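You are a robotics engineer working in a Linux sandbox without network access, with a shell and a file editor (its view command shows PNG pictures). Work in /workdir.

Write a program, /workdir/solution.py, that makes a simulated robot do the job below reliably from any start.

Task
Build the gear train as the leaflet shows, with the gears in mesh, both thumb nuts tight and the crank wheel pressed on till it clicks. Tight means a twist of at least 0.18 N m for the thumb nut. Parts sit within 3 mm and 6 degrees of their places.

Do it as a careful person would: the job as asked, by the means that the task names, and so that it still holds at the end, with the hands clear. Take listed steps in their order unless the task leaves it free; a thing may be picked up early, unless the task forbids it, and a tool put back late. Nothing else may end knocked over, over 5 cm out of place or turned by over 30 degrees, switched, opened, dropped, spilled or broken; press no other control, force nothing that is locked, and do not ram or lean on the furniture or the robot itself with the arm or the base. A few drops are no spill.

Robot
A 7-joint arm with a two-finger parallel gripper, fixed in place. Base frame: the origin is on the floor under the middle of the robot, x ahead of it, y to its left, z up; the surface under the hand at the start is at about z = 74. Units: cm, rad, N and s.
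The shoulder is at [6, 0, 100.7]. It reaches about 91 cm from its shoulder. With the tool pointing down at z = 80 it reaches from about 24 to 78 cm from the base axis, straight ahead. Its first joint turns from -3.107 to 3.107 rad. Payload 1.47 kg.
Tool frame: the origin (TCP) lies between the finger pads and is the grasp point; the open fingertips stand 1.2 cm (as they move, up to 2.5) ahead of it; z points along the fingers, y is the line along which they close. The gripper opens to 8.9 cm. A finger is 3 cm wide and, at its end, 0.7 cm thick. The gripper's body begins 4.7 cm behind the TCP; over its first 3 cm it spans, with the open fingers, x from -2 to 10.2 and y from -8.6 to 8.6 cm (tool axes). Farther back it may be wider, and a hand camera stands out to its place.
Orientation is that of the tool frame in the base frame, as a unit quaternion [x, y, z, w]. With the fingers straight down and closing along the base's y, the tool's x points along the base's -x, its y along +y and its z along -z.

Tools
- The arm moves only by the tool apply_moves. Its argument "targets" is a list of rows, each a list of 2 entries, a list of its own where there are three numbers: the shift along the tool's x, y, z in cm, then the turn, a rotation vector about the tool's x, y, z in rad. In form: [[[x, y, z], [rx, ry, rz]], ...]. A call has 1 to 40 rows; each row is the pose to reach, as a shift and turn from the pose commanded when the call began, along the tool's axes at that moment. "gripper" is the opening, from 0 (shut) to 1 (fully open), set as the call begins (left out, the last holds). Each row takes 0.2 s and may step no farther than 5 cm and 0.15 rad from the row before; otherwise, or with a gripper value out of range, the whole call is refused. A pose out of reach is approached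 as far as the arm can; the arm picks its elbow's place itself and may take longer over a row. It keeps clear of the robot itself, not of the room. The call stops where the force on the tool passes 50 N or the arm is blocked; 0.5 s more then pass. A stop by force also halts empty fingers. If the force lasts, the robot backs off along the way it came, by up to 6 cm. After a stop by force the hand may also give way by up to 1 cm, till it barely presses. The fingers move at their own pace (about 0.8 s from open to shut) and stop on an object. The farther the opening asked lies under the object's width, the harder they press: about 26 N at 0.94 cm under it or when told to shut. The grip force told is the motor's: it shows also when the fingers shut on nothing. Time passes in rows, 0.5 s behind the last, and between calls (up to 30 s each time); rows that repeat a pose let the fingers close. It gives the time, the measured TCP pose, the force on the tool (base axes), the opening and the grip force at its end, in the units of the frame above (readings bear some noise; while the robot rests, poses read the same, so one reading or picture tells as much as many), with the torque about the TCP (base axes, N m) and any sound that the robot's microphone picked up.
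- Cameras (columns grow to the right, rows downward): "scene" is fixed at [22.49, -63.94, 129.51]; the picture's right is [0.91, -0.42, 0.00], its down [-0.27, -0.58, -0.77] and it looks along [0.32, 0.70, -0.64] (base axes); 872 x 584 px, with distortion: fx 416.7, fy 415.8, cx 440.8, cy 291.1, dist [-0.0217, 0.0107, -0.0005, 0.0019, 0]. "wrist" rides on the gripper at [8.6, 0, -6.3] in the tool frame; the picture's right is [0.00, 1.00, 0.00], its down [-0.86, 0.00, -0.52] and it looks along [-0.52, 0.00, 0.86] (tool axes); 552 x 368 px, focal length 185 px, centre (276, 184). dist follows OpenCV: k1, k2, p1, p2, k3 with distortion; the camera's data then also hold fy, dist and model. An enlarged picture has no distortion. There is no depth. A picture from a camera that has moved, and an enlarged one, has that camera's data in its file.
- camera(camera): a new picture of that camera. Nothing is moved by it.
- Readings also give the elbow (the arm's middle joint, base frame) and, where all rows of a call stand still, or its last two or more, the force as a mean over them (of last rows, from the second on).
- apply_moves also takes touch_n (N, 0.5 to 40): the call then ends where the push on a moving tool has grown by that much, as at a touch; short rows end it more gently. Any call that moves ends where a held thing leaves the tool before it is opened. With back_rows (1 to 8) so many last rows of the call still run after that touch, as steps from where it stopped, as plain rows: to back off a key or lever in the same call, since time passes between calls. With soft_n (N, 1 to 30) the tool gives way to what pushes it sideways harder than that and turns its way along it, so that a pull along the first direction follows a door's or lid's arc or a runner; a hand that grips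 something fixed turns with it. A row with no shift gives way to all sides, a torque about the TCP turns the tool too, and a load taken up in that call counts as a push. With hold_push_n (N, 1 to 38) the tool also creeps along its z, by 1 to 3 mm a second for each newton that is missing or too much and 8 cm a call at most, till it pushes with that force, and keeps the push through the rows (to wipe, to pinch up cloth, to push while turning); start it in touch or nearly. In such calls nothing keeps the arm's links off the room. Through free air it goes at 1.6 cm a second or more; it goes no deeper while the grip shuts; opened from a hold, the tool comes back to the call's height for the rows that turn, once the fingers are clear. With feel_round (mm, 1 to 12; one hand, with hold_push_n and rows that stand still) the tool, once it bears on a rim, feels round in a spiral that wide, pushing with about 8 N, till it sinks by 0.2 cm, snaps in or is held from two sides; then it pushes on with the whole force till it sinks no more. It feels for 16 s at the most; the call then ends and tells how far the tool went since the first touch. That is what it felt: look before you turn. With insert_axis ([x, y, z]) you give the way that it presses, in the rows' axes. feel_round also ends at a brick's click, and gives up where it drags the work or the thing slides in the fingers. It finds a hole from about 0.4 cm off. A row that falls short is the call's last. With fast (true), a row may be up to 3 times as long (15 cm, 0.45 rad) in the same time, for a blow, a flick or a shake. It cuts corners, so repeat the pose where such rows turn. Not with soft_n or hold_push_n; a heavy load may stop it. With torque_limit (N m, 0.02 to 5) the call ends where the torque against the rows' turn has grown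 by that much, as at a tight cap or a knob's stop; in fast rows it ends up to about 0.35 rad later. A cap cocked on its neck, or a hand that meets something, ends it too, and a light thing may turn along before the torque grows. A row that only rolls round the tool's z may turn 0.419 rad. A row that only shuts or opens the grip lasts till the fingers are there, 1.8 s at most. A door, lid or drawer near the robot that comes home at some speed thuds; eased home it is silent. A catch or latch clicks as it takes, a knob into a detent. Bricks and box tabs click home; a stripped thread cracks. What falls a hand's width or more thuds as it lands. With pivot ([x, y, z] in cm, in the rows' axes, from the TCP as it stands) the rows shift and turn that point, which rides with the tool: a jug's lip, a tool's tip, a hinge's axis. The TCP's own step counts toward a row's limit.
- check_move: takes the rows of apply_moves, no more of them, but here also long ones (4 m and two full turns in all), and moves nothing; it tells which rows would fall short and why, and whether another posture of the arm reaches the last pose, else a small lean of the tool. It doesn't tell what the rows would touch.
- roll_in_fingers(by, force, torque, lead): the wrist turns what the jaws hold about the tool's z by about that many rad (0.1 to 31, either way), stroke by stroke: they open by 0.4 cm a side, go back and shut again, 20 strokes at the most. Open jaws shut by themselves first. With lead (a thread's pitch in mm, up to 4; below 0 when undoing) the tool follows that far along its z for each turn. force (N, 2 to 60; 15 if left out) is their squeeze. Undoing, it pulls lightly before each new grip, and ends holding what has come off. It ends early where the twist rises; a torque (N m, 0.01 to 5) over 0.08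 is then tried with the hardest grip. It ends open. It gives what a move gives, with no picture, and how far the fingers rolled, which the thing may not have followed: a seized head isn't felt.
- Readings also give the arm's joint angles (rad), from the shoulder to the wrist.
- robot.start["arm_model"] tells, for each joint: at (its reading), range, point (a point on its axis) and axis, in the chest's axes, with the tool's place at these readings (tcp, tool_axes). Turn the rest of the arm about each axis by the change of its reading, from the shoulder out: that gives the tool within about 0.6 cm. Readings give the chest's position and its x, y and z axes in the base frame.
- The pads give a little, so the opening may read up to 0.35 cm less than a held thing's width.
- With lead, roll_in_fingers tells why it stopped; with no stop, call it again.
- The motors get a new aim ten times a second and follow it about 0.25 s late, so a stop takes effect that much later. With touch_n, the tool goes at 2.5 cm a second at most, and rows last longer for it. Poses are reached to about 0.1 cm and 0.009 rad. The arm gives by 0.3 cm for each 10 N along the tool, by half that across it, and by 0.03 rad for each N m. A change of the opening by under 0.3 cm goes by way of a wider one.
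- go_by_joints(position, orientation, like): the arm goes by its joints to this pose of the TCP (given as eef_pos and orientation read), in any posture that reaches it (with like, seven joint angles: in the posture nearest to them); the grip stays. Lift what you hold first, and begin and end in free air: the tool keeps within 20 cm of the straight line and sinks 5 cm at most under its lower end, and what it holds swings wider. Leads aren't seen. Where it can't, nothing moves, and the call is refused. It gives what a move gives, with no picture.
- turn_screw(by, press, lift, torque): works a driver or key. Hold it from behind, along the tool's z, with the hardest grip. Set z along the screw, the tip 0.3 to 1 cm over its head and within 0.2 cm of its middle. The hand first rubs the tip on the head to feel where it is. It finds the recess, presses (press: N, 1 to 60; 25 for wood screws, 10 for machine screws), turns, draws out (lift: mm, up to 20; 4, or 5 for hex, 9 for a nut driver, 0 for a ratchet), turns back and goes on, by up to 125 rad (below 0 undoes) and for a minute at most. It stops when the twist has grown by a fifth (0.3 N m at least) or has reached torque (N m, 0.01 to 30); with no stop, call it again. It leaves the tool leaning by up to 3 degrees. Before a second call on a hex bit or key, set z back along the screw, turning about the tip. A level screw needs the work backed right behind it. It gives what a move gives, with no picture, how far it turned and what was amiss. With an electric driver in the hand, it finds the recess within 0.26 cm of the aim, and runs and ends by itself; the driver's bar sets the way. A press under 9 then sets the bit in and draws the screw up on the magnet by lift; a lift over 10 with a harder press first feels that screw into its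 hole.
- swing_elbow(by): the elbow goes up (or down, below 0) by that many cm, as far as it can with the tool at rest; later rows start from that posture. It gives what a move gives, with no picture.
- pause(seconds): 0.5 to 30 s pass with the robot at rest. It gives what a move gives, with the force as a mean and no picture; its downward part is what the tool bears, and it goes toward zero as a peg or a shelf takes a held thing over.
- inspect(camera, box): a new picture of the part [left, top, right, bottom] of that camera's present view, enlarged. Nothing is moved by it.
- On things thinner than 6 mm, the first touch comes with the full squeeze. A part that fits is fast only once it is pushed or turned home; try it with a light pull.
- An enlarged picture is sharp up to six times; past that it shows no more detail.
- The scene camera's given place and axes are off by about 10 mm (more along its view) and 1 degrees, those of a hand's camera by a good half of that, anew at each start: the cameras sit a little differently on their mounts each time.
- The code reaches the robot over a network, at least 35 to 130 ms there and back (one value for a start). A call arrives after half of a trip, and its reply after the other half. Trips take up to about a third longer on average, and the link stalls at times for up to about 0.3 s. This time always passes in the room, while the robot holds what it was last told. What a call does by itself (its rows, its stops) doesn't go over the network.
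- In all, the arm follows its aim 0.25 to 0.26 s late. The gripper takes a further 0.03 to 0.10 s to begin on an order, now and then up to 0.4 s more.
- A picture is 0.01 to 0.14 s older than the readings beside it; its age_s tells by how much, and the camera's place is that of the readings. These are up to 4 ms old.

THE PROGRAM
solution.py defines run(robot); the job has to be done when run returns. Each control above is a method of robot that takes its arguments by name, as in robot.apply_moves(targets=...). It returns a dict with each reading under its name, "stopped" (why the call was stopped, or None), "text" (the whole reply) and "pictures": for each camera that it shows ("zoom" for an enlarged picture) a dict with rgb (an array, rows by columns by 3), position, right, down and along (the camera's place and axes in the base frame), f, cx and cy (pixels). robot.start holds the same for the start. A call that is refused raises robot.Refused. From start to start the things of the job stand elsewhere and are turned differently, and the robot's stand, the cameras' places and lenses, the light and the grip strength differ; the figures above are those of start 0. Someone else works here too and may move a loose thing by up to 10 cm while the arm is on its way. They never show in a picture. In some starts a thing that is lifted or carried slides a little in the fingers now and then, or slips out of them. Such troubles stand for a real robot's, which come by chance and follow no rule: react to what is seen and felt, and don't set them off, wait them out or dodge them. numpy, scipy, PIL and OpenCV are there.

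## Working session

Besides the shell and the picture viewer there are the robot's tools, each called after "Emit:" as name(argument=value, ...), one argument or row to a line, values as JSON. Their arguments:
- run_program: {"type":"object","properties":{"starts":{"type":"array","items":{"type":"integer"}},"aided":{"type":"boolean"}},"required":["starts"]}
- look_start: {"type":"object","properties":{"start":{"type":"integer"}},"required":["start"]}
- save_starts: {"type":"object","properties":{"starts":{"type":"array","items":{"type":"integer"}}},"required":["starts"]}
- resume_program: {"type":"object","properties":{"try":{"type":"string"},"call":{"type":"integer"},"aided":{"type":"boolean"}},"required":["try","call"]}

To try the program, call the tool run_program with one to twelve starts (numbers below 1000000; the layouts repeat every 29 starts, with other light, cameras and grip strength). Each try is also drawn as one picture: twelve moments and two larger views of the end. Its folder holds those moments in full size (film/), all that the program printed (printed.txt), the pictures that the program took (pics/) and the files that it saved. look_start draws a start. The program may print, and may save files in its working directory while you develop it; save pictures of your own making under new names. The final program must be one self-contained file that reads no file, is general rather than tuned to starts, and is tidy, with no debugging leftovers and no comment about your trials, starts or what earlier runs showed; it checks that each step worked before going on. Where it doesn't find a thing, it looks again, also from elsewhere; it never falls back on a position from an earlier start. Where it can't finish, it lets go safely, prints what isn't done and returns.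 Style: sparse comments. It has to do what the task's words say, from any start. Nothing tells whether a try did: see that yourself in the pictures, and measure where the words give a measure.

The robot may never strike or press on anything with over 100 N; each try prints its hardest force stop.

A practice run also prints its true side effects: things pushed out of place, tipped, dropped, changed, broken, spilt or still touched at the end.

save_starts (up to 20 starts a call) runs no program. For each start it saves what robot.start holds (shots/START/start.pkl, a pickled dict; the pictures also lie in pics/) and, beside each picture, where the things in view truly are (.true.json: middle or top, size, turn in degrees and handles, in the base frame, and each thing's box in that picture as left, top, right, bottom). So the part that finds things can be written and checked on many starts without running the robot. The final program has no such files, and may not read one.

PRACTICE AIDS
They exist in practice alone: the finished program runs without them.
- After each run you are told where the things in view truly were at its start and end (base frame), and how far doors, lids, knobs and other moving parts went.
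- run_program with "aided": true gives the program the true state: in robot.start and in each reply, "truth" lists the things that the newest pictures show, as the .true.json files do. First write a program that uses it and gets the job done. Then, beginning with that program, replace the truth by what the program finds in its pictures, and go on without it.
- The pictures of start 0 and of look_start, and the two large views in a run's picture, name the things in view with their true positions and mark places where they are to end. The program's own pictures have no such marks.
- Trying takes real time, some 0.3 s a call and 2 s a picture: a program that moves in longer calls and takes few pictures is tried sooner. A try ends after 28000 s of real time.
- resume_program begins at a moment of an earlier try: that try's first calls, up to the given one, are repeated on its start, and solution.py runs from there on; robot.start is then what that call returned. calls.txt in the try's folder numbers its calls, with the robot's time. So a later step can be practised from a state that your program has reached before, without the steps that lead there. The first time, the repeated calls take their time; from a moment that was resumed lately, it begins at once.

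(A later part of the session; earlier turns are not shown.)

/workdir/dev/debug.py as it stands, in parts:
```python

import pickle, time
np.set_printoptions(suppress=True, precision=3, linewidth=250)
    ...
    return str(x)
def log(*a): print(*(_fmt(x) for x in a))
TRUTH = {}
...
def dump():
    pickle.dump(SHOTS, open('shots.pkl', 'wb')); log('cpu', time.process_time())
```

View /workdir/runs/012_start0/film.png

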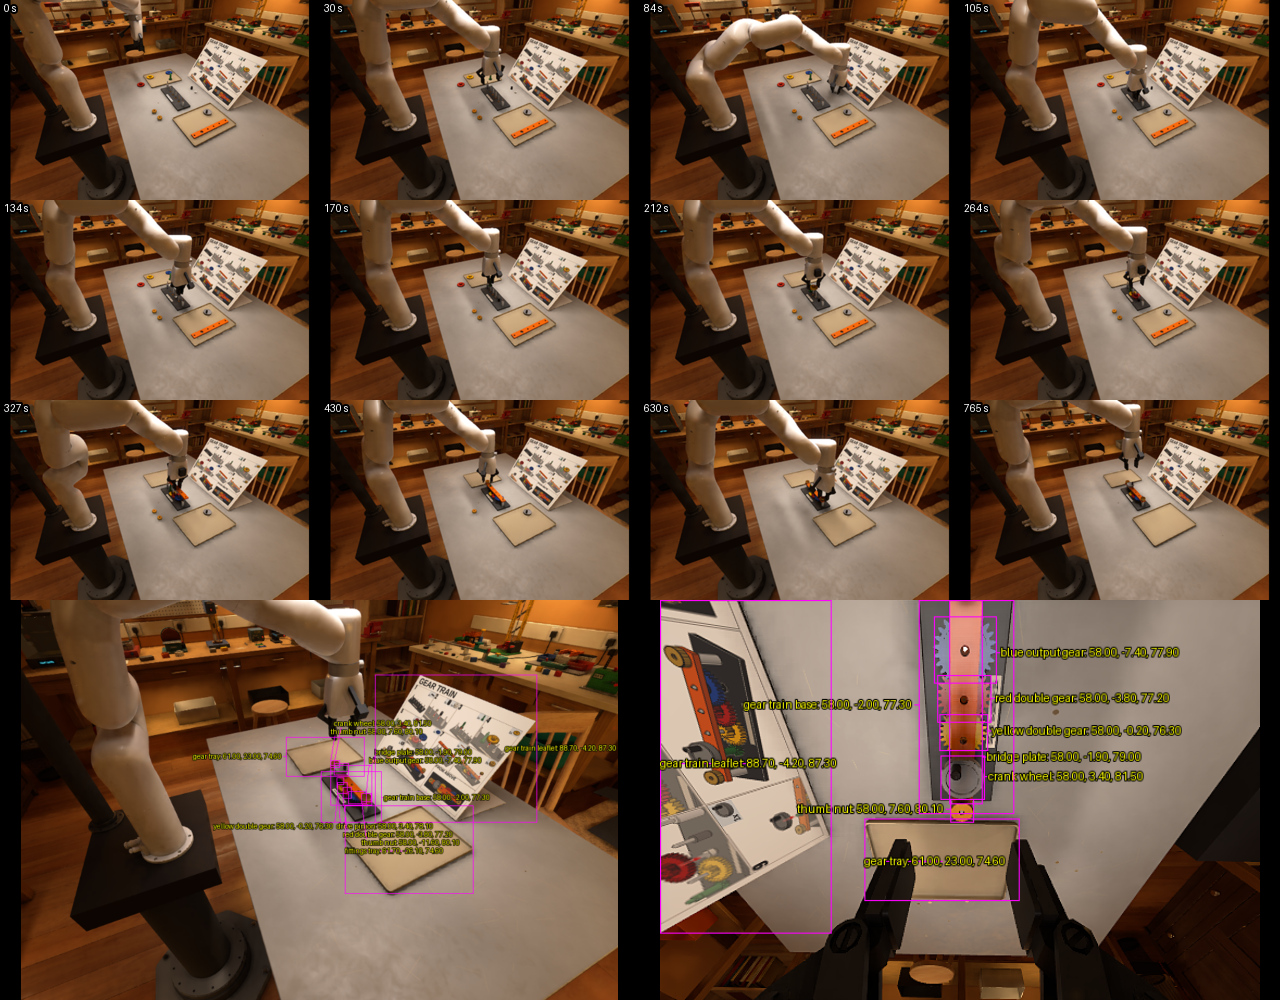

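Emit:
run_program(
  starts=[1,2,3,4,5,6],
  aided=true,
)

```text
start 1: the program ran to its end; ended at 351 s after 225 calls; force stops 0; side effects: none; picture: runs/013_start1/film.png
truly, at the start (base frame, cm): short spacer middle [46.8, 9.5, 74.5], turned 74.0 degrees; long spacer middle [42.5, -11.1, 74.9], turned -125.0 degrees; drive pinion middle [75.5, -10.7, 76.7], turned -176.0 degrees; yellow double gear middle [53.1, 17.2, 75.3], turned -88.0 degrees; red double gear middle [38.9, 7.9, 74.9], turned 173.0 degrees; blue output gear middle [68.9, 17.2, 75.0], turned -85.0 degrees; bridge plate middle [62.0, -42.0, 74.8], turned -1.0 degrees; thumb nut middle [46.1, -3.2, 74.7], turned 105.0 degrees; thumb nut middle [72.2, -2.7, 74.7], turned 154.0 degrees; crank wheel middle [74.6, -18.5, 75.5], turned -45.0 degrees; gear train base middle [58.0, -12.0, 77.3], turned -90.0 degrees; fittings tray middle [62.0, -37.0, 74.6], turned -90.0 degrees; gear tray middle [61.0, 13.0, 74.6], turned -90.0 degrees
truly, at the end (base frame, cm): short spacer middle [58.0, -13.8, 75.9], turned 161.0 degrees; long spacer middle [58.0, -17.4, 76.3], turned -38.0 degrees; drive pinion middle [58.0, -6.7, 78.1], turned -97.0 degrees; yellow double gear middle [66.2, -10.7, 74.9], turned -84.0 degrees; red double gear middle [38.9, 7.9, 74.9], turned 173.0 degrees; blue output gear middle [68.9, 17.2, 75.0], turned -85.0 degrees; bridge plate middle [62.0, -42.0, 74.8], turned -1.0 degrees; thumb nut middle [46.1, -3.2, 74.7], turned 105.0 degrees; thumb nut middle [72.2, -2.7, 74.7], turned 154.0 degrees; crank wheel middle [74.6, -18.5, 75.5], turned -45.0 degrees; gear train base middle [58.0, -12.0, 77.3], turned -90.0 degrees; fittings tray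 middle [62.0, -37.0, 74.6], turned -90.0 degrees; gear train leaflet middle [90.0, -12.0, 87.3], turned -90.0 degrees
 [-0.002 -0.     0.001] F [0.0, 0.7, 1.0] gap 6.78 t 299.1 
loose yellow double gear 0.110 [71.907 -2.778 74.   ] 0.748 moved [0.307 0.022]
    truth 74 yellow double gear (66.200 -10.700 74.900) yaw -84.000 tilt 180 (74.000 75.800)
SETBACK it was not where it had been seen
  move [71.69 -2.78 88.96] {'gripper': 0.8} err [0.08 0.13 0.01] [ 0.    -0.002  0.   ] F [0.6, -0.1, 0.0] gap 7.07 t 300.9 
===== yellow double gear 3
  move [ 50. -27. 107.] {'gripper': 1.0} err [ 0.04 -0.03  0.12] [ 0.006  0.004 -0.006] F [0.1, -0.2, -0.3] gap 8.87 t 303.4 
  move [ 50.   0. 107.] {'gripper': 1.0} err [-0.03  0.19  0.01] [0.003 0.005 0.005] F [0.2, 0.1, 0.6] gap 8.87 t 308.2 
  move [ 50.  27. 107.] {'gripper': 1.0} err [ 0.05  0.07 -0.03] [ 0.006 -0.004  0.006] F [-0.1, 0.4, 0.1] gap 8.87 t 317.3 
base candidates ((0.733 [ 58. -12.  74.] 1.573) (0.348 [58.   -8.05 74.  ] 1.573) (0.389 [ 58. -16.  74.] 1.573) (0.117 [59.55 18.25 74.  ] -3.138))
trays (([61.004 13.013] 0.000) ([ 61.954 -37.027] -0.001)) leaflet ([ 80.822 -12.191] 1.573)
found bridge plate ((0.608 [ 61.974 -42.05   74.4  ]) (0.335 [ 65.584 -42.08   74.4  ]) (0.315 [ 64.089 -44.435  74.4  ]))
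found yellow double gear ()
found red double gear ((1.266 [38.8  7.8 74. ]) (0.455 [86. 52. 74.]))
found blue output gear ((1.298 [69.  17.2 74.4]))
found crank wheel ((0.508 [ 74.652 -18.403  74.   ]))
found first thumb nut ((0.625 [72.204 -2.705 74.   ]) (0.602 [46.148 -3.211 74.   ]))
found second thumb nut ((0.602 [46.148 -3.211 74.   ]))
  move [ 52.  24. 104.] {'gripper': 1.0} err [-0.02  0.02 -0.02] [-0.001  0.001 -0.001] F [0.4, 0.0, 0.4] gap 8.87 t 345.0 
  move [ 52. -24. 104.] {'gripper': 1.0} err [-0.1  -0.09  0.06] [-0.001  0.001  0.001] F [0.1, 0.4, -0.6] gap 8.87 t 350.4 
base candidates ((0.769 [ 58. -12.  74.] 1.573) (0.408 [ 58.   -16.15  74.  ] 1.573) (0.404 [58.  -7.9 74. ] 1.573) (0.113 [59.85 17.95 74.  ] -3.138))
trays (([61.015 12.975] -0.000) ([ 61.963 -37.042] -0.001)) leaflet ([ 80.437 -11.94 ] 1.572)
found bridge plate ((0.605 [ 61.972 -42.076  74.4  ]) (0.364 [ 65.582 -42.104  74.4  ]))
found yellow double gear ((0.639 [80.  50.6 74. ]))
found red double gear ((1.272 [39.  8. 74.]) (0.456 [86. 52. 74.]))
found blue output gear ((1.293 [69.  17.2 74.4]))
found crank wheel ((0.542 [ 74.629 -18.524  74.   ]))
found first thumb nut ((0.654 [72.205 -2.726 74.   ]) (0.612 [46.139 -3.222 74.   ]))
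found second thumb nut ((0.612 [46.139 -3.222 74.   ]))
SETBACK it lies out of reach
cpu 135.051

start 2: the program ran to its end; ended at 797 s after 348 calls; force stops 0; side effects: none; picture: runs/013_start2/film.png
truly, at the start (base frame, cm): short spacer middle [72.9, -1.3, 74.5], turned 150.0 degrees; long spacer middle [36.8, 6.4, 74.9], turned -139.0 degrees; drive pinion middle [40.9, 5.6, 76.7], turned -132.0 degrees; yellow double gear middle [53.1, 22.2, 75.3], turned -88.0 degrees; red double gear middle [42.1, 20.0, 74.9], turned -143.0 degrees; blue output gear middle [68.9, 22.2, 75.0], turned -85.0 degrees; bridge plate middle [54.7, -37.3, 74.8], turned 1.0 degrees; thumb nut middle [73.5, -6.7, 74.7], turned -131.0 degrees; thumb nut middle [71.5, 3.3, 74.7], turned -49.0 degrees; crank wheel middle [73.9, -18.3, 75.5], turned 171.0 degrees; fittings tray middle [54.6, -32.3, 74.6], turned -89.0 degrees
truly, at the end (base frame, cm): drive pinion middle [57.9, -1.7, 78.1], turned -73.0 degrees; yellow double gear middle [57.9, -5.2, 76.3], turned -39.0 degrees; red double gear middle [57.9, -8.8, 77.2], turned -96.0 degrees; blue output gear middle [57.9, -12.5, 77.9], turned -174.0 degrees; bridge plate middle [57.9, -7.1, 79.0], turned -90.0 degrees; thumb nut middle [57.9, -16.6, 80.1], turned -78.0 degrees; thumb nut middle [57.9, 2.6, 80.1], turned -3.0 degrees; crank wheel middle [57.9, -1.7, 81.5], turned -104.0 degrees; gear train base middle [57.9, -7.0, 77.3], turned -90.0 degrees; gear tray middle [60.8, 18.9, 74.6], turned -92.0 degrees; gear train leaflet middle [89.1, -7.9, 87.3], turned -89.0 degrees; fittings tray middle [54.6, -32.3, 74.6], turned -89.0 degrees
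0.043  0.109 -0.229] [-0.002  0.004  0.002] F [-0.1, -0.8, 0.1] gap 5.75 t 773.4 
  move [ 73.913 -18.269  78.559] {} err [ 0.027 -0.031  0.151] [-0.002  0.004  0.002] F [0.3, -0.1, -0.4] gap 5.75 t 774.3 
  move [ 73.913 -18.269  78.559] {} err [ 0.037 -0.021  0.061] [ 0.004 -0.004 -0.008] F [0.0, -0.2, 0.7] gap 5.75 t 775.3 
  move [ 73.913 -18.269  76.559] {'touch_n': 5} err [0.077 0.119 0.081] [ 0.004 -0.002  0.002] F [0.5, -0.4, 0.4] gap 5.75 t 777.5 
  move [ 73.97 -18.24  80.65] {} err [-0.04 -0.1   0.01] [ 0. -0. -0.] F [-0.2, -0.8, -1.4] gap 4.37 t 780.3 
  move [ 73.737 -18.288  84.85 ] {} err [-0.077  0.008  0.07 ] [ 0. -0. -0.] F [0.0, 0.0, -0.4] gap 4.37 t 781.5 
  move [57.946 -4.968 84.85 ] {} err [ 0.164 -0.192 -0.08 ] [-0.001 -0.004  0.003] F [-0.2, 0.8, 0.0] gap 4.37 t 784.5 
base 0.807 [57.905 -7.062 74.   ] 1.569 moved [-0.048 -0.035]
    truth 83 gear train base (57.900 -7.000 77.300) yaw -90.000 tilt 0 (74.000 80.600)
  move [57.917 -1.603 84.77 ] {} err [ 0.003  0.113 -0.05 ] [ 0.    -0.003 -0.001] F [-0.3, 0.8, 0.4] gap 4.37 t 785.7 
held crank wheel free 0.855 lift 0.021 pitch -0.004 [0.081 0.001 2.629] firm 0.857 [0.067 0.002 2.65 ] was [0.044 0.    2.65 ] world [57.925 -1.572 82.07 ] 1.482
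    truth 84 crank wheel (57.900 -1.600 83.600) yaw -104.000 tilt 0 (82.100 85.100)
  move [57.919 -1.58  83.95 ] {} err [-0.059 -0.05   0.05 ] [ 0.    -0.003 -0.001] F [0.4, 0.4, -0.3] gap 4.37 t 786.9 
  move [57.919 -1.58  83.95 ] {} err [ 0.031  0.13  -0.05 ] [ 0.003  0.008 -0.001] F [0.0, 0.1, 0.1] gap 4.37 t 787.8 
  move [57.919 -1.58  83.95 ] {} err [ 0.001 -0.03   0.05 ] [ 0.    -0.003  0.008] F [-0.2, 0.3, -0.1] gap 4.37 t 788.8 
  move [57.92 -1.61 82.3 ] {'touch_n': 8} err [0.   0.   0.35] [ 0.001  0.001 -0.   ] F [-0.5, -0.2, 0.3] gap 4.37 t 792.1 heard: snap | stopped in row 13: the force on the tool changed by as much as was asked; the commanded pose now lies on the row's line, as far along as the tool got
lowered crank wheel foot 6.000 seat 6.000 entry 6.800
  move [57.91 -1.61 86.64] {} err [-0.06  0.   -0.03] [ 0.  0. -0.] F [-0.3, 0.5, -0.6] gap 5.17 t 794.2 
seated crank wheel 0.907 [ 5.404 -0.015  6.   ] 1.490 [0.009 0.03 ]
    truth 85 crank wheel (57.900 -1.700 81.500) yaw -104.000 tilt 0 (80.000 83.000)
  move [57.85 -1.61 90.61] {} err [ 0.15 -0.12 -0.09] [ 0.  0. -0.] F [0.4, -0.7, 0.9] gap 5.17 t 795.6 
  move [58.   -1.73 94.  ] {} err [-0.14  0.28  0.29] [ 0.  0. -0.] F [-0.8, 0.5, 0.0] gap 5.17 t 796.7 
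cpu 65.781

start 3: the program ran to its end; ended at 737 s after 269 calls; force stops 0; side effects: none; picture: runs/013_start3/film.png
truly, at the start (base frame, cm): short spacer middle [40.5, 12.3, 74.5], turned -125.0 degrees; long spacer middle [70.8, -15.7, 74.9], turned -60.0 degrees; drive pinion middle [72.1, -10.4, 76.7], turned -89.0 degrees; yellow double gear middle [53.1, 17.2, 75.3], turned -88.0 degrees; red double gear middle [73.7, 0.1, 74.9], turned 153.0 degrees; blue output gear middle [68.9, 17.2, 75.0], turned -85.0 degrees; bridge plate middle [63.3, -40.7, 74.8], turned 4.0 degrees; thumb nut middle [73.3, -21.7, 74.7], turned -111.0 degrees; thumb nut middle [40.9, -12.0, 74.7], turned 1.0 degrees; crank wheel middle [68.5, -31.3, 75.9], turned -154.0 degrees; gear train base middle [58.0, -12.0, 77.3], turned -90.0 degrees; gear tray middle [61.0, 13.0, 74.6], turned -90.0 degrees
truly, at the end (base frame, cm): drive pinion middle [57.9, -6.6, 78.1], turned -11.0 degrees; yellow double gear middle [57.9, -10.2, 76.3], turned -179.0 degrees; red double gear middle [57.9, -13.8, 77.2], turned 89.0 degrees; blue output gear middle [57.9, -17.5, 77.9], turned -176.0 degrees; bridge plate middle [57.9, -12.0, 79.0], turned -90.0 degrees; thumb nut middle [57.9, -21.6, 80.1], turned -160.0 degrees; thumb nut middle [57.9, -2.4, 80.1], turned 66.0 degrees; crank wheel middle [57.9, -6.6, 81.5], turned -58.0 degrees; gear train base middle [57.9, -12.0, 77.3], turned -90.0 degrees; gear tray middle [61.0, 13.0, 74.6], turned -90.0 degrees; gear train leaflet middle [89.1, -13.0, 87.3], turned -91.0 degrees; fittings tray middle [62.9, -35.7, 74.6], turned -85.0 degrees
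 F [0.0, -0.3, 0.7] gap 3.38 t 709.9 
  move [ 68.501 -31.236  85.   ] {'gripper': np.float64(0.651685393258427)} err [-0.091  0.066  0.01 ] [ 0.006 -0.     0.006] F [-0.2, 0.1, -0.4] gap 5.78 t 713.2 
loose crank wheel 0.936 [ 68.502 -31.258  74.4  ] -0.000 moved [ 0.001 -0.022]
    truth 60 crank wheel (68.500 -31.300 75.900) yaw -154.000 tilt 0 (74.400 77.400)
grip crank wheel [ 68.502 -31.258  74.4  ] ([3.027 0.    0.    1.4  ] 0.875 0.001)
  move [ 68.502 -31.258  85.   ] {'gripper': np.float64(0.651685393258427)} err [-0.012 -0.002  0.03 ] [-0.004  0.002 -0.001] F [0.4, 0.2, -0.2] gap 5.78 t 714.5 
  move [ 68.502 -31.258  78.959] {} err [ 0.038  0.028 -0.039] [ 0.004 -0.006 -0.003] F [0.0, -0.2, 0.1] gap 5.78 t 715.8 
  move [ 68.502 -31.258  76.959] {'touch_n': 5} err [-0.002  0.048 -0.059] [-0.002  0.006 -0.001] F [0.3, 0.3, 0.3] gap 5.78 t 718.0 
  move [ 68.52 -31.27  80.93] {} err [ 0.   -0.11  0.01] [-0.  0. -0.] F [0.0, 0.0, -0.6] gap 4.34 t 721.0 
  move [ 68.52 -31.38  84.73] {} err [0.08 0.08 0.06] [-0.  0. -0.] F [-0.3, -0.9, 0.3] gap 4.34 t 722.2 
  move [ 57.895 -10.003  84.73 ] {} err [-0.125  0.003  0.   ] [0.002 0.001 0.003] F [-0.6, -0.4, 0.1] gap 4.34 t 725.6 
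base 0.894 [ 57.897 -12.035  74.   ] 1.574 moved [-0.013 -0.013]
    truth 61 gear train base (57.900 -12.000 77.300) yaw -90.000 tilt 0 (74.000 80.600)
  move [57.872 -6.616 84.73 ] {} err [ 0.088 -0.014 -0.08 ] [-0.003 -0.    -0.003] F [0.3, 0.6, 0.9] gap 4.34 t 727.1 
held crank wheel free 0.868 lift 0.014 pitch -0.003 [ 0.027 -0.004  2.516] firm 0.864 [ 0.02  -0.003  2.53 ] was [0.004 0.    2.53 ] world [57.971 -6.672 82.12 ] 1.683
    truth 62 crank wheel (58.000 -6.700 83.600) yaw -58.000 tilt 0 (82.100 85.100)
  move [57.869 -6.6   83.83 ] {} err [-0.049  0.01  -0.01 ] [-0.003 -0.001 -0.006] F [0.3, -0.2, -0.6] gap 4.34 t 728.4 
  move [57.82 -6.59 82.18] {'touch_n': 8} err [ 0.12 -0.04  0.38] [0. 0. 0.] F [-1.9, 0.2, 4.8] gap 4.34 t 731.5 heard: snap
lowered crank wheel foot 6.030 seat 6.000 entry 6.800
  move [57.92 -6.62 86.55] {} err [-0.08  0.01 -0.27] [0. 0. 0.] F [-0.2, -0.2, -1.5] gap 5.18 t 734.1 
seated crank wheel 0.892 [ 5.395 -0.002  6.   ] 1.680 [-0.07   0.031]
    truth 63 crank wheel (57.900 -6.600 81.500) yaw -58.000 tilt 0 (80.000 83.000)
  move [57.84 -6.61 90.28] {} err [ 0.   -0.01 -0.05] [0. 0. 0.] F [0.8, 0.4, 0.4] gap 5.18 t 735.6 
  move [57.84 -6.62 94.  ] {} err [-0.02  0.02  0.02] [0. 0. 0.] F [-1.2, -0.8, -0.5] gap 5.18 t 736.6 
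cpu 41.973

start 4: the program ran to its end; ended at 860 s after 391 calls; force stops 0; side effects: none; picture: runs/013_start4/film.png
truly, at the start (base frame, cm): short spacer middle [45.7, 30.0, 74.5], turned 36.0 degrees; long spacer middle [48.9, 3.4, 74.9], turned -77.0 degrees; drive pinion middle [73.3, 8.3, 76.7], turned -168.0 degrees; yellow double gear middle [40.1, 33.6, 74.9], turned -173.0 degrees; red double gear middle [61.0, 37.2, 75.3], turned -90.0 degrees; blue output gear middle [68.9, 37.2, 75.0], turned -85.0 degrees; bridge plate middle [61.1, -21.7, 74.8], turned -7.0 degrees; thumb nut middle [40.4, 10.4, 74.7], turned -96.0 degrees; thumb nut middle [69.4, 19.1, 74.7], turned 85.0 degrees; crank wheel middle [68.1, -13.5, 75.9], turned -165.0 degrees; gear train base middle [58.0, 8.0, 77.3], turned -90.0 degrees; fittings tray middle [61.7, -16.8, 74.6], turned -97.0 degrees
truly, at the end (base frame, cm): drive pinion middle [58.0, 13.3, 78.1], turned -104.0 degrees; yellow double gear middle [58.0, 9.7, 76.3], turned -142.0 degrees; red double gear middle [58.0, 6.2, 77.2], turned -55.0 degrees; blue output gear middle [57.9, 2.5, 77.9], turned -176.0 degrees; bridge plate middle [58.0, 7.9, 79.0], turned -90.0 degrees; thumb nut middle [58.0, 17.5, 80.1], turned -61.0 degrees; thumb nut middle [57.9, -1.7, 80.1], turned 119.0 degrees; crank wheel middle [58.0, 13.3, 81.5], turned -83.0 degrees; gear train base middle [58.0, 7.9, 77.3], turned -90.0 degrees; gear tray middle [61.0, 33.0, 74.6], turned -90.0 degrees; gear train leaflet middle [88.0, 20.5, 87.3], turned -88.0 degrees; fittings tray middle [61.7, -16.8, 74.6], turned -97.0 degrees
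.000)
  move [ 68.073 -13.489  85.   ] {'gripper': np.float64(0.651685393258427)} err [0.157 0.039 0.02 ] [ 0.004  0.002 -0.001] F [-0.5, -0.1, 0.1] gap 5.76 t 837.1 
  move [ 68.073 -13.489  78.959] {} err [-0.043  0.039 -0.109] [-0.002 -0.002  0.001] F [0.2, 0.0, -0.1] gap 5.76 t 838.3 
  move [ 68.073 -13.489  76.959] {'touch_n': 5} err [0.157 0.059 0.041] [-0.002 -0.002  0.001] F [-0.8, 0.1, 0.0] gap 5.76 t 840.4 
  move [ 68.073 -13.489  76.959] {} err [-0.003 -0.091 -0.059] [ 0.006  0.004 -0.001] F [-1.0, 0.1, 0.1] gap 5.76 t 841.5 
  move [ 68.09 -13.54  80.91] {} err [-0.03  0.01 -0.08] [-0.     0.002  0.   ] F [-0.2, -0.2, 0.7] gap 4.33 t 844.4 
  move [ 68.06 -13.53  84.71] {} err [ 0.04 -0.14  0.08] [ 0.    -0.002 -0.   ] F [-0.2, 0.1, -0.6] gap 4.33 t 845.5 
  move [57.997  9.979 84.71 ] {} err [-0.077  0.181 -0.17 ] [-0.002 -0.003  0.003] F [-0.2, -0.1, -0.7] gap 4.33 t 848.5 
base 0.825 [57.971  7.939 74.   ] 1.568 moved [-0.009 -0.03 ]
    truth 103 gear train base (58.000 7.900 77.300) yaw -90.000 tilt 0 (74.000 80.600)
  move [58.002 13.348 84.54 ] {} err [ 0.058 -0.128  0.06 ] [ 0.004  0.002 -0.006] F [0.1, -0.2, 0.1] gap 4.33 t 849.8 
held crank wheel free 0.853 lift 0.006 pitch -0.010 [-0.033  0.01   2.504] firm 0.851 [-0.027  0.011  2.51 ] was [0.001 0.    2.51 ] world [58.028 13.247 82.09 ] 1.426
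    truth 104 crank wheel (58.100 13.300 83.600) yaw -83.000 tilt 0 (82.100 85.100)
  move [58.012 13.321 83.81 ] {} err [-0.102  0.029  0.03 ] [-0.001 -0.005  0.003] F [-0.6, -0.4, -0.2] gap 4.33 t 851.1 
  move [58.012 13.321 83.81 ] {} err [ 0.038 -0.001  0.01 ] [-0.003  0.006  0.003] F [0.2, 1.1, -0.3] gap 4.33 t 852.0 
  move [58.05 13.32 82.16] {'touch_n': 8} err [ 0.02 -0.01  0.37] [-0.003  0.006 -0.   ] F [-0.7, -0.6, 0.1] gap 4.33 t 855.2 heard: snap | stopped in row 13: the force on the tool changed by as much as was asked; the commanded pose now lies on the row's line, as far along as the tool got
lowered crank wheel foot 6.020 seat 6.000 entry 6.800
  move [58.08 13.31 86.53] {} err [-0.02  0.   -0.01] [ 0. -0.  0.] F [-0.8, -0.3, 0.2] gap 5.19 t 857.4 
seated crank wheel 0.906 [5.347 0.001 6.   ] 1.435 [-0.029 -0.027]
    truth 105 crank wheel (58.000 13.300 81.500) yaw -83.000 tilt 0 (80.000 83.000)
  move [58.06 13.31 90.52] {} err [-0.06 -0.02  0.01] [ 0. -0.  0.] F [0.8, -0.1, -0.5] gap 5.19 t 858.8 
  move [58.   13.29 94.  ] {} err [ 0.06  0.14 -0.06] [ 0.001  0.001 -0.   ] F [-0.4, -0.1, -0.2] gap 5.19 t 859.7 
cpu 79.714

start 5: the program ran to its end; ended at 764 s after 308 calls; force stops 0; side effects: none; picture: runs/013_start5/film.png
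truly, at the start (base frame, cm): short spacer middle [76.6, 10.6, 74.5], turned -129.0 degrees; long spacer middle [43.8, 40.5, 74.9], turned -158.0 degrees; drive pinion middle [42.9, 6.6, 76.7], turned 2.0 degrees; yellow double gear middle [53.1, 37.2, 75.3], turned -88.0 degrees; red double gear middle [73.1, 18.3, 74.9], turned -53.0 degrees; blue output gear middle [68.9, 37.2, 75.0], turned -85.0 degrees; bridge plate middle [63.6, -21.2, 74.8], turned 6.0 degrees; thumb nut middle [44.3, -0.5, 74.7], turned 101.0 degrees; thumb nut middle [73.7, 5.6, 74.7], turned 5.0 degrees; crank wheel middle [68.5, -11.6, 75.9], turned -152.0 degrees; gear train base middle [58.0, 8.0, 77.3], turned -90.0 degrees; fittings tray middle [63.0, -16.3, 74.6], turned -83.0 degrees
truly, at the end (base frame, cm): drive pinion middle [57.9, 13.4, 78.1], turned 61.0 degrees; yellow double gear middle [57.9, 9.8, 76.3], turned -179.0 degrees; red double gear middle [58.0, 6.1, 77.2], turned -26.0 degrees; blue output gear middle [57.9, 2.5, 77.9], turned -174.0 degrees; bridge plate middle [57.9, 8.0, 79.0], turned -90.0 degrees; thumb nut middle [57.9, 17.5, 80.1], turned 149.0 degrees; thumb nut middle [57.9, -1.7, 80.1], turned 51.0 degrees; crank wheel middle [57.9, 13.4, 81.5], turned -71.0 degrees; gear train base middle [57.9, 7.9, 77.3], turned -90.0 degrees; gear tray middle [61.0, 33.0, 74.6], turned -90.0 degrees; gear train leaflet middle [90.0, 8.0, 87.3], turned -90.0 degrees; fittings tray middle [63.0, -16.3, 74.6], turned -83.0 degrees
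7.5 
  move [ 68.448 -11.596  76.959] {'touch_n': 5} err [ 0.112 -0.134 -0.079] [-0.     0.     0.005] F [0.5, -0.2, -0.4] gap 5.73 t 739.9 
  move [ 68.448 -11.596  76.959] {} err [-0.078  0.006  0.001] [-0.     0.     0.005] F [-0.4, -0.5, 0.7] gap 5.73 t 741.0 
  move [ 68.38 -11.59  80.96] {} err [-0.03 -0.16 -0.02] [-0. -0. -0.] F [1.0, -0.1, 0.6] gap 4.39 t 743.9 
  move [ 68.35 -11.75  84.76] {} err [0.07 0.15 0.32] [-0. -0. -0.] F [-0.4, 0.1, 0.1] gap 4.39 t 745.0 
  move [57.953  9.897 84.76 ] {} err [ 0.197  0.083 -0.1  ] [ 0.004 -0.001 -0.008] F [0.3, -0.6, -0.1] gap 4.39 t 748.0 
base 0.804 [57.923  7.966 74.   ] 1.572 moved [-0.039  0.003]
    truth 61 gear train base (57.900 7.900 77.300) yaw -90.000 tilt 0 (74.000 80.600)
  move [57.919 13.3   84.66 ] {} err [-0.039  0.13  -0.13 ] [-0.003 -0.     0.006] F [0.4, 0.4, -0.3] gap 4.39 t 749.3 
held crank wheel free 0.799 lift 0.026 pitch -0.012 [-0.101 -0.002  2.534] firm 0.774 [-0.107 -0.002  2.56 ] was [-0.066  0.     2.56 ] world [57.881 13.53  81.97 ] 1.408
    truth 62 crank wheel (57.900 13.500 83.500) yaw -71.000 tilt 0 (82.000 85.000)
  move [57.918 13.259 83.86 ] {} err [ 0.062  0.011 -0.   ] [-0.003 -0.    -0.004] F [-0.6, 0.3, -0.2] gap 4.39 t 750.7 
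  move [57.918 13.259 83.86 ] {} err [-0.118 -0.109 -0.   ] [ 0.004  0.004 -0.004] F [0.1, 0.7, 0.2] gap 4.39 t 751.7 
  move [57.918 13.259 83.86 ] {} err [ 0.052  0.001 -0.01 ] [ 0.    -0.008  0.005] F [-0.8, 0.8, -1.0] gap 4.39 t 752.7 
  move [57.918 13.259 83.86 ] {} err [-0.008  0.071  0.07 ] [-0.003 -0.    -0.004] F [0.3, -0.7, 0.6] gap 4.39 t 753.8 
  move [57.918 13.259 83.86 ] {} err [-0.038 -0.069  0.05 ] [ 0.003  0.006 -0.004] F [-0.4, 1.3, 0.3] gap 4.39 t 754.8 
  move [57.918 13.259 83.86 ] {} err [-0.028 -0.009 -0.06 ] [-0.003 -0.     0.002] F [-0.5, 0.3, -0.1] gap 4.39 t 755.8 
  move [57.89 13.25 82.21] {'touch_n': 8} err [0.09 0.05 0.31] [-0.001 -0.001  0.   ] F [-1.9, -0.7, 6.3] gap 4.39 t 758.8 heard: snap
lowered crank wheel foot 5.960 seat 6.000 entry 6.800
  move [57.96 13.3  86.51] {} err [-0.22 -0.06 -0.25] [0. 0. 0.] F [-0.4, -0.7, -0.9] gap 5.15 t 761.5 
seated crank wheel 0.880 [ 5.374 -0.032  6.   ] 1.403 [-0.033 -0.056]
    truth 63 crank wheel (57.900 13.400 81.500) yaw -71.000 tilt 0 (80.000 83.000)
  move [57.74 13.24 90.26] {} err [ 0.07  0.03 -0.09] [0. 0. 0.] F [0.1, 0.3, -0.1] gap 5.15 t 763.0 
  move [57.81 13.27 94.  ] {} err [0.05 0.   0.1 ] [0. 0. 0.] F [0.4, 0.0, 0.4] gap 5.15 t 764.1 
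cpu 41.489

start 6: the program ran to its end; ended at 782 s after 325 calls; force stops 0; side effects: none; picture: runs/013_start6/film.png
truly, at the start (base frame, cm): short spacer middle [74.1, -13.1, 74.5], turned -166.0 degrees; long spacer middle [38.0, 12.8, 74.9], turned 4.0 degrees; drive pinion middle [65.5, 13.0, 77.1], turned -94.0 degrees; yellow double gear middle [53.1, 22.2, 75.3], turned -88.0 degrees; red double gear middle [72.8, 2.6, 74.9], turned 173.0 degrees; blue output gear middle [42.0, 18.4, 74.6], turned -179.0 degrees; bridge plate middle [60.9, -35.4, 74.8], turned -3.0 degrees; thumb nut middle [43.2, -11.1, 74.7], turned -61.0 degrees; thumb nut middle [71.9, -4.6, 74.7], turned -69.0 degrees; crank wheel middle [67.4, -26.7, 75.9], turned -161.0 degrees; fittings tray middle [61.2, -30.4, 74.6], turned -93.0 degrees; gear train base middle [58.0, -7.0, 77.3], turned -90.0 degrees
truly, at the end (base frame, cm): drive pinion middle [58.0, -1.6, 78.1], turned -36.0 degrees; yellow double gear middle [58.0, -5.2, 76.3], turned 176.0 degrees; red double gear middle [58.0, -8.9, 77.2], turned -125.0 degrees; blue output gear middle [58.0, -12.5, 77.9], turned -134.0 degrees; bridge plate middle [58.0, -7.0, 79.0], turned -90.0 degrees; thumb nut middle [58.0, 2.6, 80.1], turned 9.0 degrees; thumb nut middle [58.0, -16.6, 80.1], turned -13.0 degrees; crank wheel middle [58.0, -1.6, 81.5], turned -68.0 degrees; gear train base middle [58.0, -7.0, 77.3], turned -90.0 degrees; gear tray middle [61.0, 18.0, 74.6], turned -90.0 degrees; gear train leaflet middle [88.9, -1.9, 87.3], turned -91.0 degrees; fittings tray middle [61.2, -30.4, 74.6], turned -93.0 degrees
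3258427)} err [-0.012  0.008  0.03 ] [ 0.002 -0.002 -0.001] F [0.0, -1.3, 0.1] gap 5.78 t 756.4 
  move [ 67.352 -26.688  78.959] {} err [-0.002 -0.022 -0.029] [ 0.002 -0.    -0.001] F [0.7, -0.1, -0.3] gap 5.78 t 757.6 
  move [ 67.352 -26.688  76.959] {'touch_n': 5} err [-0.012 -0.092  0.001] [-0.008 -0.004 -0.001] F [1.3, -0.6, -0.2] gap 5.78 t 759.8 
  move [ 67.35 -26.77  80.98] {} err [-0.06  0.06  0.05] [0. 0. 0.] F [0.5, -0.8, -1.5] gap 4.42 t 762.6 
  move [ 67.29  -26.71   84.779] {} err [ 0.06  -0.08   0.001] [ 0.    -0.    -0.004] F [0.4, -0.4, 0.0] gap 4.42 t 763.9 
  move [57.95  -5.001 84.78 ] {} err [-0.01   0.131  0.   ] [0.003 0.002 0.006] F [-0.5, 0.3, 0.5] gap 4.42 t 767.1 
base 0.914 [57.988 -7.032 74.   ] 1.572 moved [ 0.017 -0.028]
    truth 83 gear train base (58.000 -7.000 77.300) yaw -90.000 tilt 0 (74.000 80.600)
  move [57.966 -1.628 84.78 ] {} err [ 0.004 -0.042  0.01 ] [ 0.001  0.    -0.004] F [0.5, 0.3, -0.5] gap 4.42 t 768.3 
held crank wheel free 0.894 lift 0.058 pitch -0.008 [ 0.032 -0.002  2.521] firm 0.877 [-0.002  0.002  2.579] was [0.014 0.    2.579] world [57.982 -1.653 82.211] 1.628
    truth 84 crank wheel (58.000 -1.700 83.700) yaw -68.000 tilt 0 (82.200 85.200)
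  move [57.968 -1.645 83.88 ] {} err [-0.068 -0.005  0.04 ] [-0.001  0.     0.002] F [0.1, -0.3, 0.1] gap 4.42 t 769.5 
  move [57.968 -1.645 83.88 ] {} err [ 0.072  0.005 -0.05 ] [-0.001  0.     0.002] F [-0.2, 0.1, -1.0] gap 4.42 t 770.5 
  move [57.968 -1.645 83.88 ] {} err [-0.048 -0.105  0.05 ] [-0.001  0.     0.002] F [0.4, -0.8, -0.1] gap 4.42 t 771.5 
  move [57.968 -1.645 83.88 ] {} err [ 0.042  0.045 -0.06 ] [-0.001  0.     0.002] F [0.1, -0.2, 0.3] gap 4.42 t 772.5 
  move [57.968 -1.645 83.88 ] {} err [-0.048 -0.005  0.04 ] [ 0.007  0.003 -0.007] F [0.0, -0.3, -0.5] gap 4.42 t 773.4 
  move [57.92  -1.65  82.229] {'touch_n': 8} err [ 0.1   -0.02   0.351] [ 0. -0. -0.] F [-0.8, -0.2, 6.8] gap 4.42 t 776.6 heard: snap
lowered crank wheel foot 6.001 seat 6.000 entry 6.800
  move [58.   -1.67 86.58] {} err [-0.04 -0.02 -0.35] [ 0. -0. -0.] F [0.3, 0.0, -0.6] gap 5.22 t 779.2 
seated crank wheel 0.895 [ 5.425 -0.031  6.   ] 1.625 [-0.013  0.031]
    truth 85 crank wheel (58.000 -1.600 81.500) yaw -68.000 tilt 0 (80.000 83.000)
  move [57.96 -1.69 90.23] {} err [0.04 0.08 0.  ] [ 0. -0. -0.] F [0.0, -0.3, 0.3] gap 5.22 t 780.6 
  move [58.   -1.61 94.  ] {} err [-0.09  0.06  0.02] [-0.004 -0.004 -0.   ] F [0.0, 0.3, -0.2] gap 5.22 t 781.6 
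cpu 63.622
```

```bash
cd /workdir; for d in runs/013*; do echo "## $d"; grep -n "SETBACK\|SLID\|GRIP LOST\|REFUSED\|thud\|calibrated\|base cand" $d/printed.txt | cut -c1-220; done
```

```text
## runs/013_start1
4:base candidates ((0.346 [ 57.35 -13.    74.  ] 1.573) (0.237 [ 57.35 -16.75  74.  ] 1.573) (0.247 [57.35 -8.2  74.  ] 1.573) (0.120 [59.2 19.5 74. ] 3.125))
14:calibrated 0.868 [ 57.98  -12.016  74.   ] 1.571 [ 7.825  0.163 -5.314]
127:GRIP LOST 0.000
128:SETBACK it slipped from the fingers
134:base candidates ((0.673 [ 58. -12.  74.] 1.573) (0.358 [ 58.  -16.1  74. ] 1.573) (0.355 [58.   -8.05 74.  ] 1.573) (0.151 [ 59.4 -16.4  74. ] -1.585))
147:SETBACK it was not where it had been seen
153:base candidates ((0.808 [ 58. -12.  74.] 1.573) (0.403 [ 58. -16.  74.] 1.573) (0.415 [58.  -7.9 74. ] 1.573) (0.165 [59.55 18.1  74.  ] -3.138))
166:SETBACK it was not where it had been seen
172:base candidates ((0.733 [ 58. -12.  74.] 1.573) (0.348 [58.   -8.05 74.  ] 1.573) (0.389 [ 58. -16.  74.] 1.573) (0.117 [59.55 18.25 74.  ] -3.138))
183:base candidates ((0.769 [ 58. -12.  74.] 1.573) (0.408 [ 58.   -16.15  74.  ] 1.573) (0.404 [58.  -7.9 74. ] 1.573) (0.113 [59.85 17.95 74.  ] -3.138))
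192:SETBACK it lies out of reach
## runs/013_start2
4:base candidates ((0.416 [58.4  -7.05 74.  ] 1.573) (0.224 [ 58.55 -12.4   74.  ] 1.573) (0.244 [58.4  -2.95 74.  ] 1.573) (0.181 [60.3 23.2 74. ] -3.138))
14:calibrated 0.846 [57.984 -7.02  74.   ] 1.570 [ 8.576 -0.053 -5.889]
132:GRIP LOST 0.020
133:SETBACK it slipped from the fingers
141:SETBACK it was not where it had been seen
147:base candidates ((0.708 [58.   -7.05 74.  ] 1.573) (0.345 [ 58.   -11.35  74.  ] 1.573) (0.285 [58.  -1.9 74. ] 1.573) (0.111 [49.8  57.05 74.  ] -3.118))
198:SLID
231:SLID
## runs/013_start3
4:base candidates ((0.523 [ 57.75 -11.45  74.  ] 1.573) (0.361 [ 57.75 -14.1   74.  ] 1.573) (0.340 [57.75 -7.8  74.  ] 1.573) (0.165 [59.2 18.1 74. ] 3.125))
14:calibrated 0.872 [ 57.982 -12.024  74.   ] 1.571 [ 8.637 -0.225 -6.719]
## runs/013_start4
4:base candidates ((0.326 [59.1   7.55 74.  ] 1.573) (0.279 [59.1  12.95 74.  ] 1.573) (0.224 [59.1   4.45 74.  ] 1.573) (0.105 [56.25  8.15 74.  ] 1.598))
14:calibrated 0.889 [58.01   7.975 74.   ] 1.571 [ 8.809  0.054 -5.737]
228:GRIP LOST 0.020
229:SETBACK it slipped from the fingers
236:base candidates ((0.704 [58.  8. 74.] 1.573) (0.362 [58. 12. 74.] 1.573) (0.328 [58.   4.1 74. ] 1.573) (0.212 [59.3   7.85 74.  ] -1.585))
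286:GRIP LOST 0.020
287:SETBACK it slipped from the fingers
294:base candidates ((0.724 [58.  8. 74.] 1.573) (0.366 [58.   4.1 74. ] 1.573) (0.367 [58.   11.95 74.  ] 1.573) (0.245 [54.7  8.  74. ] 1.573))
## runs/013_start5
4:base candidates ((0.254 [57.75  8.7  74.  ] 1.573) (0.205 [57.75  4.   74.  ] 1.573) (0.159 [59.6 39.5 74. ] -3.138) (0.187 [57.6  13.35 74.  ] 1.593))
14:calibrated 0.785 [57.996  7.985 74.   ] 1.570 [ 8.404 -0.2   -5.287]
## runs/013_start6
4:base candidates ((0.415 [57.9 -6.4 74. ] 1.593) (0.261 [57.75 -2.3  74.  ] 1.593) (0.173 [ 59.8  -36.35  74.  ] 3.105) (0.143 [ 59.8  -31.85  74.  ] -0.040))
14:calibrated 0.847 [57.998 -7.017 74.   ] 1.572 [ 9.053 -0.446 -6.617]
95:SLID
110:SLID
209:SETBACK the fingers met something
217:SETBACK it was not where it had been seen
223:base candidates ((0.798 [58.   -7.05 74.  ] 1.573) (0.420 [58.   -9.05 74.  ] 1.573) (0.429 [58.   -2.95 74.  ] 1.573) (0.240 [59.45 -7.05 74.  ] -1.565))
```

```bash
cd /workdir; sed -i "s/^def log(\*a): print(\*(_fmt(x) for x in a))/LOG = []\ndef log(*a):\n    LOG.append(' '.join(_fmt(x) for x in a))\n    if 'lib' in sys.modules: print(LOG[-1])/; s/^import pickle, time/import pickle, time, sys/; s/log('cpu', time.process_time())/log('cpu', time.process_time()); open('log.txt', 'w').write('\\\\n'.join(LOG))/" dev/debug.py; tail -4 dev/debug.py
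f(){ sed -n "$2p" runs/013_start$1/printed.txt | cut -c1-250; echo; }
f 1 122,128; f 1 136,147; f 2 126,141; f 2 190,200; f 2 229,233; f 4 222,229; f 4 281,287; grep -n "truth.*\(bridge\|blue\|red\)" runs/013_start4/printed.txt | cut -c1-150
```

```text
    for t in SHOTS[-1]['truth'] or []:
        if name and t['name'] in name: log('    truth', len(SHOTS) - 1, t['name'], t['centre'], 'yaw', t['yaw'], 'tilt', t.get('tilt'), t['foot_top_z'])
def dump():
    pickle.dump(SHOTS, open('shots.pkl', 'wb')); log('cpu', time.process_time()); open('log.txt', 'w').write('\n'.join(LOG))
  move [53.116 17.203 76.761] {'touch_n': 5} err [-0.116  0.107  0.059] [-0.    -0.    -0.001] F [0.0, 0.1, -0.5] gap 6.72 t 193.3 
  move [53.116 17.203 76.761] {} err [-0.056  0.027  0.059] [ 0.    -0.002 -0.001] F [0.4, -0.3, -0.4] gap 6.72 t 194.3 
  move [53.08 17.22 80.83] {} err [ 0.11 -0.04 -0.04] [0. 0. 0.] F [0.6, 0.2, -0.1] gap 5.41 t 197.2 
  move [53.19 17.18 84.63] {} err [-0.21  0.13  0.07] [ 0.    -0.002 -0.   ] F [0.0, -0.2, 0.3] gap 5.41 t 198.2 
  move [ 58.138 -13.962  84.63 ] {} err [0.092 0.242 0.13 ] [-0.003  0.002  0.011] F [-0.4, 0.1, -0.2] gap 0.0 t 201.3 stopped in row 12: the held thing left the tool; the commanded pose is now the measured one
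GRIP LOST 0.000
SETBACK it slipped from the fingers

found bridge plate ((0.440 [ 61.99  -42.142  74.4  ]))
found yellow double gear ((1.245 [ 66.6 -10.8  74. ]) (0.642 [71.6 -3.2 74. ]))
found red double gear ((1.272 [38.8  7.8 74. ]) (0.506 [84.6 50.  74. ]))
found blue output gear ((1.297 [69.  17.2 74.4]))
found crank wheel ((0.524 [ 74.589 -18.54   74.   ]))
found first thumb nut ((0.657 [72.086 -2.746 74.   ]) (0.642 [46.093 -3.252 74.   ]))
found second thumb nut ((0.642 [46.093 -3.252 74.   ]))
grip yellow double gear [ 66.6 -10.8  74. ] ([5.758 0.    0.    1.4  ] 0.717 0.367)
  move [ 66.6 -10.8  85. ] {'gripper': np.float64(0.7640449438202248)} err [ 0.06  0.06 -0.16] [-0.002  0.001 -0.001] F [-0.6, -0.1, 0.6] gap 6.75 t 249.4 
loose yellow double gear 0.289 [ 65.708 -10.431  74.   ] 0.047 moved [-0.892  0.369]
    truth 55 yellow double gear (66.200 -10.700 74.900) yaw -84.000 tilt 180 (74.000 75.800)
SETBACK it was not where it had been seen

grip yellow double gear [53.084 22.152 74.4  ] ([3.232 0.    0.    0.7  ] 0.650 0.692)
  move [53.084 22.152 85.   ] {'gripper': np.float64(0.6853932584269663)} err [-0.024 -0.012  0.02 ] [-0.002 -0.006 -0.003] F [-0.1, 0.6, -0.4] gap 6.08 t 195.1 
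  move [53.084 22.152 78.761] {} err [-0.184  0.178 -0.251] [ 0.002  0.006 -0.001] F [-0.4, 1.2, 0.0] gap 6.08 t 196.3 
  move [53.084 22.152 78.761] {} err [ 0.066 -0.012  0.069] [-0.006  0.002 -0.003] F [0.0, 0.0, 0.3] gap 6.08 t 197.3 
  move [53.084 22.152 76.761] {'touch_n': 5} err [ 0.176 -0.142  0.069] [ 0.    -0.004 -0.003] F [0.6, 0.1, -0.1] gap 6.08 t 199.4 
  move [53.084 22.152 76.761] {} err [-0.014 -0.042  0.009] [0.008 0.    0.007] F [0.3, 0.1, -0.2] gap 6.08 t 200.4 
GRIP LOST 0.020
SETBACK it slipped from the fingers
  move [53.1  22.11 80.82] {'gripper': 0.8} err [-0.3   0.13 -0.04] [-0.004  0.004  0.   ] F [-0.1, 0.6, -0.6] gap 7.08 t 203.2 
  move [52.8  22.24 89.  ] {'gripper': 0.8} err [ 0.29  0.   -0.1 ] [-0. -0. -0.] F [0.8, -0.9, 0.8] gap 7.08 t 204.5 
===== yellow double gear 1
grip yellow double gear [53.084 22.152 74.4  ] ([3.232 0.    0.    0.7  ] 0.650 0.796)
  move [53.084 22.152 85.   ] {'gripper': np.float64(0.6853932584269663)} err [0.036 0.018 0.08 ] [-0.004  0.002 -0.003] F [0.0, 0.0, -0.3] gap 6.08 t 206.6 
loose yellow double gear 0.042 [52.979 22.856 74.4  ] 1.497 moved [-0.105  0.705]
    truth 37 yellow double gear (60.800 20.100 75.300) yaw -90.000 tilt 0 (74.400 76.200)
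SETBACK it was not where it had been seen

  move [42.109 20.    76.361] {'touch_n': 5} err [ 0.011 -0.08  -0.021] [ 0.001 -0.002  0.001] F [0.8, -0.7, -0.3] gap 6.82 t 286.5 
  move [42.12 19.92 80.37] {} err [ 0.05 -0.14 -0.24] [ 0. -0. -0.] F [-0.2, -0.9, 0.4] gap 5.43 t 289.3 
  move [42.17 19.78 84.57] {} err [0.06 0.2  0.14] [ 0. -0. -0.] F [0.1, -0.4, 0.5] gap 5.43 t 290.5 
  move [57.8   -5.089 84.57 ] {} err [-0.15  -0.381  0.15 ] [-0.005  0.    -0.001] F [-1.4, 0.2, -0.4] gap 5.43 t 292.9 
base 0.848 [57.982 -7.058 74.   ] 1.573 moved [-0.032 -0.034]
    truth 61 gear train base (58.000 -7.000 77.300) yaw -90.000 tilt 0 (74.000 80.600)
  move [57.989 -8.911 84.72 ] {} err [-0.059 -0.029  0.06 ] [-0.002  0.001 -0.002] F [-0.6, -1.6, -0.2] gap 5.43 t 294.0 
held red double gear free 0.738 lift -0.189 pitch -0.013 [-0.688  0.02   2.56 ] firm 0.548 [-0.438  0.031  2.371] was [-0.049  0.     2.37 ] world [57.852 -8.507 82.409] 0.865
SLID
    truth 62 red double gear (57.900 -8.300 83.100) yaw -95.000 tilt 1 (82.200 84.100)
  move [58.059 -9.514 82.967] {} err [0.021 0.224 0.003] [ 0.005 -0.004  0.007] F [0.3, 0.1, -0.3] gap 5.43 t 295.8 

  move [ 57.99  -12.397  84.43 ] {} err [0.06  0.117 0.14 ] [ 0.002 -0.001 -0.002] F [-0.6, -0.4, 0.2] gap 5.39 t 333.9 
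held blue output gear free 0.774 lift 0.040 pitch 0.039 [0.28  0.001 2.261] firm 0.603 [ 0.177 -0.     2.3  ] was [-0.032  0.     2.3  ] world [ 58.044 -12.094  82.27 ] -1.523
SLID
    truth 66 blue output gear (58.000 -12.000 82.900) yaw -174.000 tilt 2 (82.200 83.600)
  move [ 57.998 -12.621  82.67 ] {} err [ 0.102 -0.049 -0.1  ] [ 0.002 -0.     0.004] F [-0.4, -0.5, 0.2] gap 5.39 t 335.6 

  move [ 61.174 -21.771  85.   ] {'gripper': np.float64(0.42696629213483145)} err [-0.064  0.111  0.02 ] [ 0.002  0.002 -0.001] F [-0.8, -0.3, -0.5] gap 3.79 t 303.6 
  move [ 61.174 -21.771  79.057] {} err [-0.074 -0.029  0.043] [ 0.     0.002 -0.001] F [-0.3, -0.3, -0.2] gap 3.79 t 304.8 
  move [ 61.174 -21.771  77.057] {'touch_n': 5} err [-0.074 -0.179  0.053] [ 0.    -0.    -0.001] F [0.2, -0.4, -0.1] gap 3.79 t 307.0 
  move [ 61.174 -21.771  77.057] {} err [-0.044  0.101  0.073] [-0.    -0.     0.007] F [-0.4, -0.1, 0.0] gap 3.79 t 308.0 
  move [ 61.13 -21.68  81.14] {} err [ 0.01 -0.14 -0.12] [ 0. -0.  0.] F [0.4, -0.2, 0.5] gap 0.02 t 310.8 
  move [ 61.14 -21.82  84.94] {} err [ 0.21 -0.11 -3.65] [-0.004 -0.008 -0.   ] F [1.4, -0.2, 2.3] gap 0.02 t 311.5 stopped in row 1: the held thing left the tool; the commanded pose is now the measured one
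GRIP LOST 0.020
SETBACK it slipped from the fingers

  move [40.345 10.394 78.901] {} err [-0.155  0.036 -0.231] [-0.001  0.002 -0.   ] F [-0.3, 0.5, -0.1] gap 3.95 t 391.5 
  move [40.345 10.394 78.901] {} err [ 0.055 -0.034  0.069] [-0.  0. -0.] F [-0.2, 0.2, 0.3] gap 3.95 t 392.5 
  move [40.345 10.394 76.901] {'touch_n': 5} err [ 0.065 -0.024  0.089] [-0.001  0.002 -0.   ] F [0.1, 0.6, -0.8] gap 3.95 t 394.7 
  move [40.41 10.37 81.  ] {} err [0.03 0.09 0.01] [ 0.001 -0.002  0.   ] F [0.7, 0.0, 0.8] gap 0.02 t 397.0 
  move [40.44 10.46 85.2 ] {} err [ 0.    0.02 -4.19] [-0.001  0.002 -0.   ] F [-0.2, -0.8, 0.4] gap 0.02 t 397.8 stopped in row 1: the held thing left the tool; the commanded pose is now the measured one
GRIP LOST 0.020
SETBACK it slipped from the fingers

141:    truth 40 red double gear (61.000 37.200 75.300) yaw -90.000 tilt 0 (74.400 76.200)
154:    truth 42 red double gear (57.900 6.200 82.800) yaw -55.000 tilt 0 (81.900 83.700)
170:    truth 43 red double gear (58.000 6.200 77.200) yaw -55.000 tilt 0 (76.300 78.200)
176:    truth 44 blue output gear (68.900 37.200 75.000) yaw -85.000 tilt 0 (74.400 75.600)
190:    truth 46 blue output gear (57.900 2.600 82.900) yaw -176.000 tilt 0 (82.300 83.500)
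203:    truth 48 blue output gear (58.000 2.500 82.800) yaw -176.000 tilt 0 (82.200 83.400)
214:    truth 49 blue output gear (58.000 2.500 77.900) yaw -176.000 tilt 0 (77.300 78.500)
220:    truth 50 bridge plate (61.100 -21.700 74.800) yaw -7.000 tilt 0 (74.400 75.200)
245:    truth 69 bridge plate (61.300 -20.900 74.800) yaw -10.000 tilt 0 (74.400 75.200)
257:    truth 71 bridge plate (57.900 8.800 82.700) yaw -90.000 tilt 0 (82.300 83.200)
271:    truth 72 bridge plate (58.100 7.900 79.000) yaw -90.000 tilt 0 (78.600 79.400)
```

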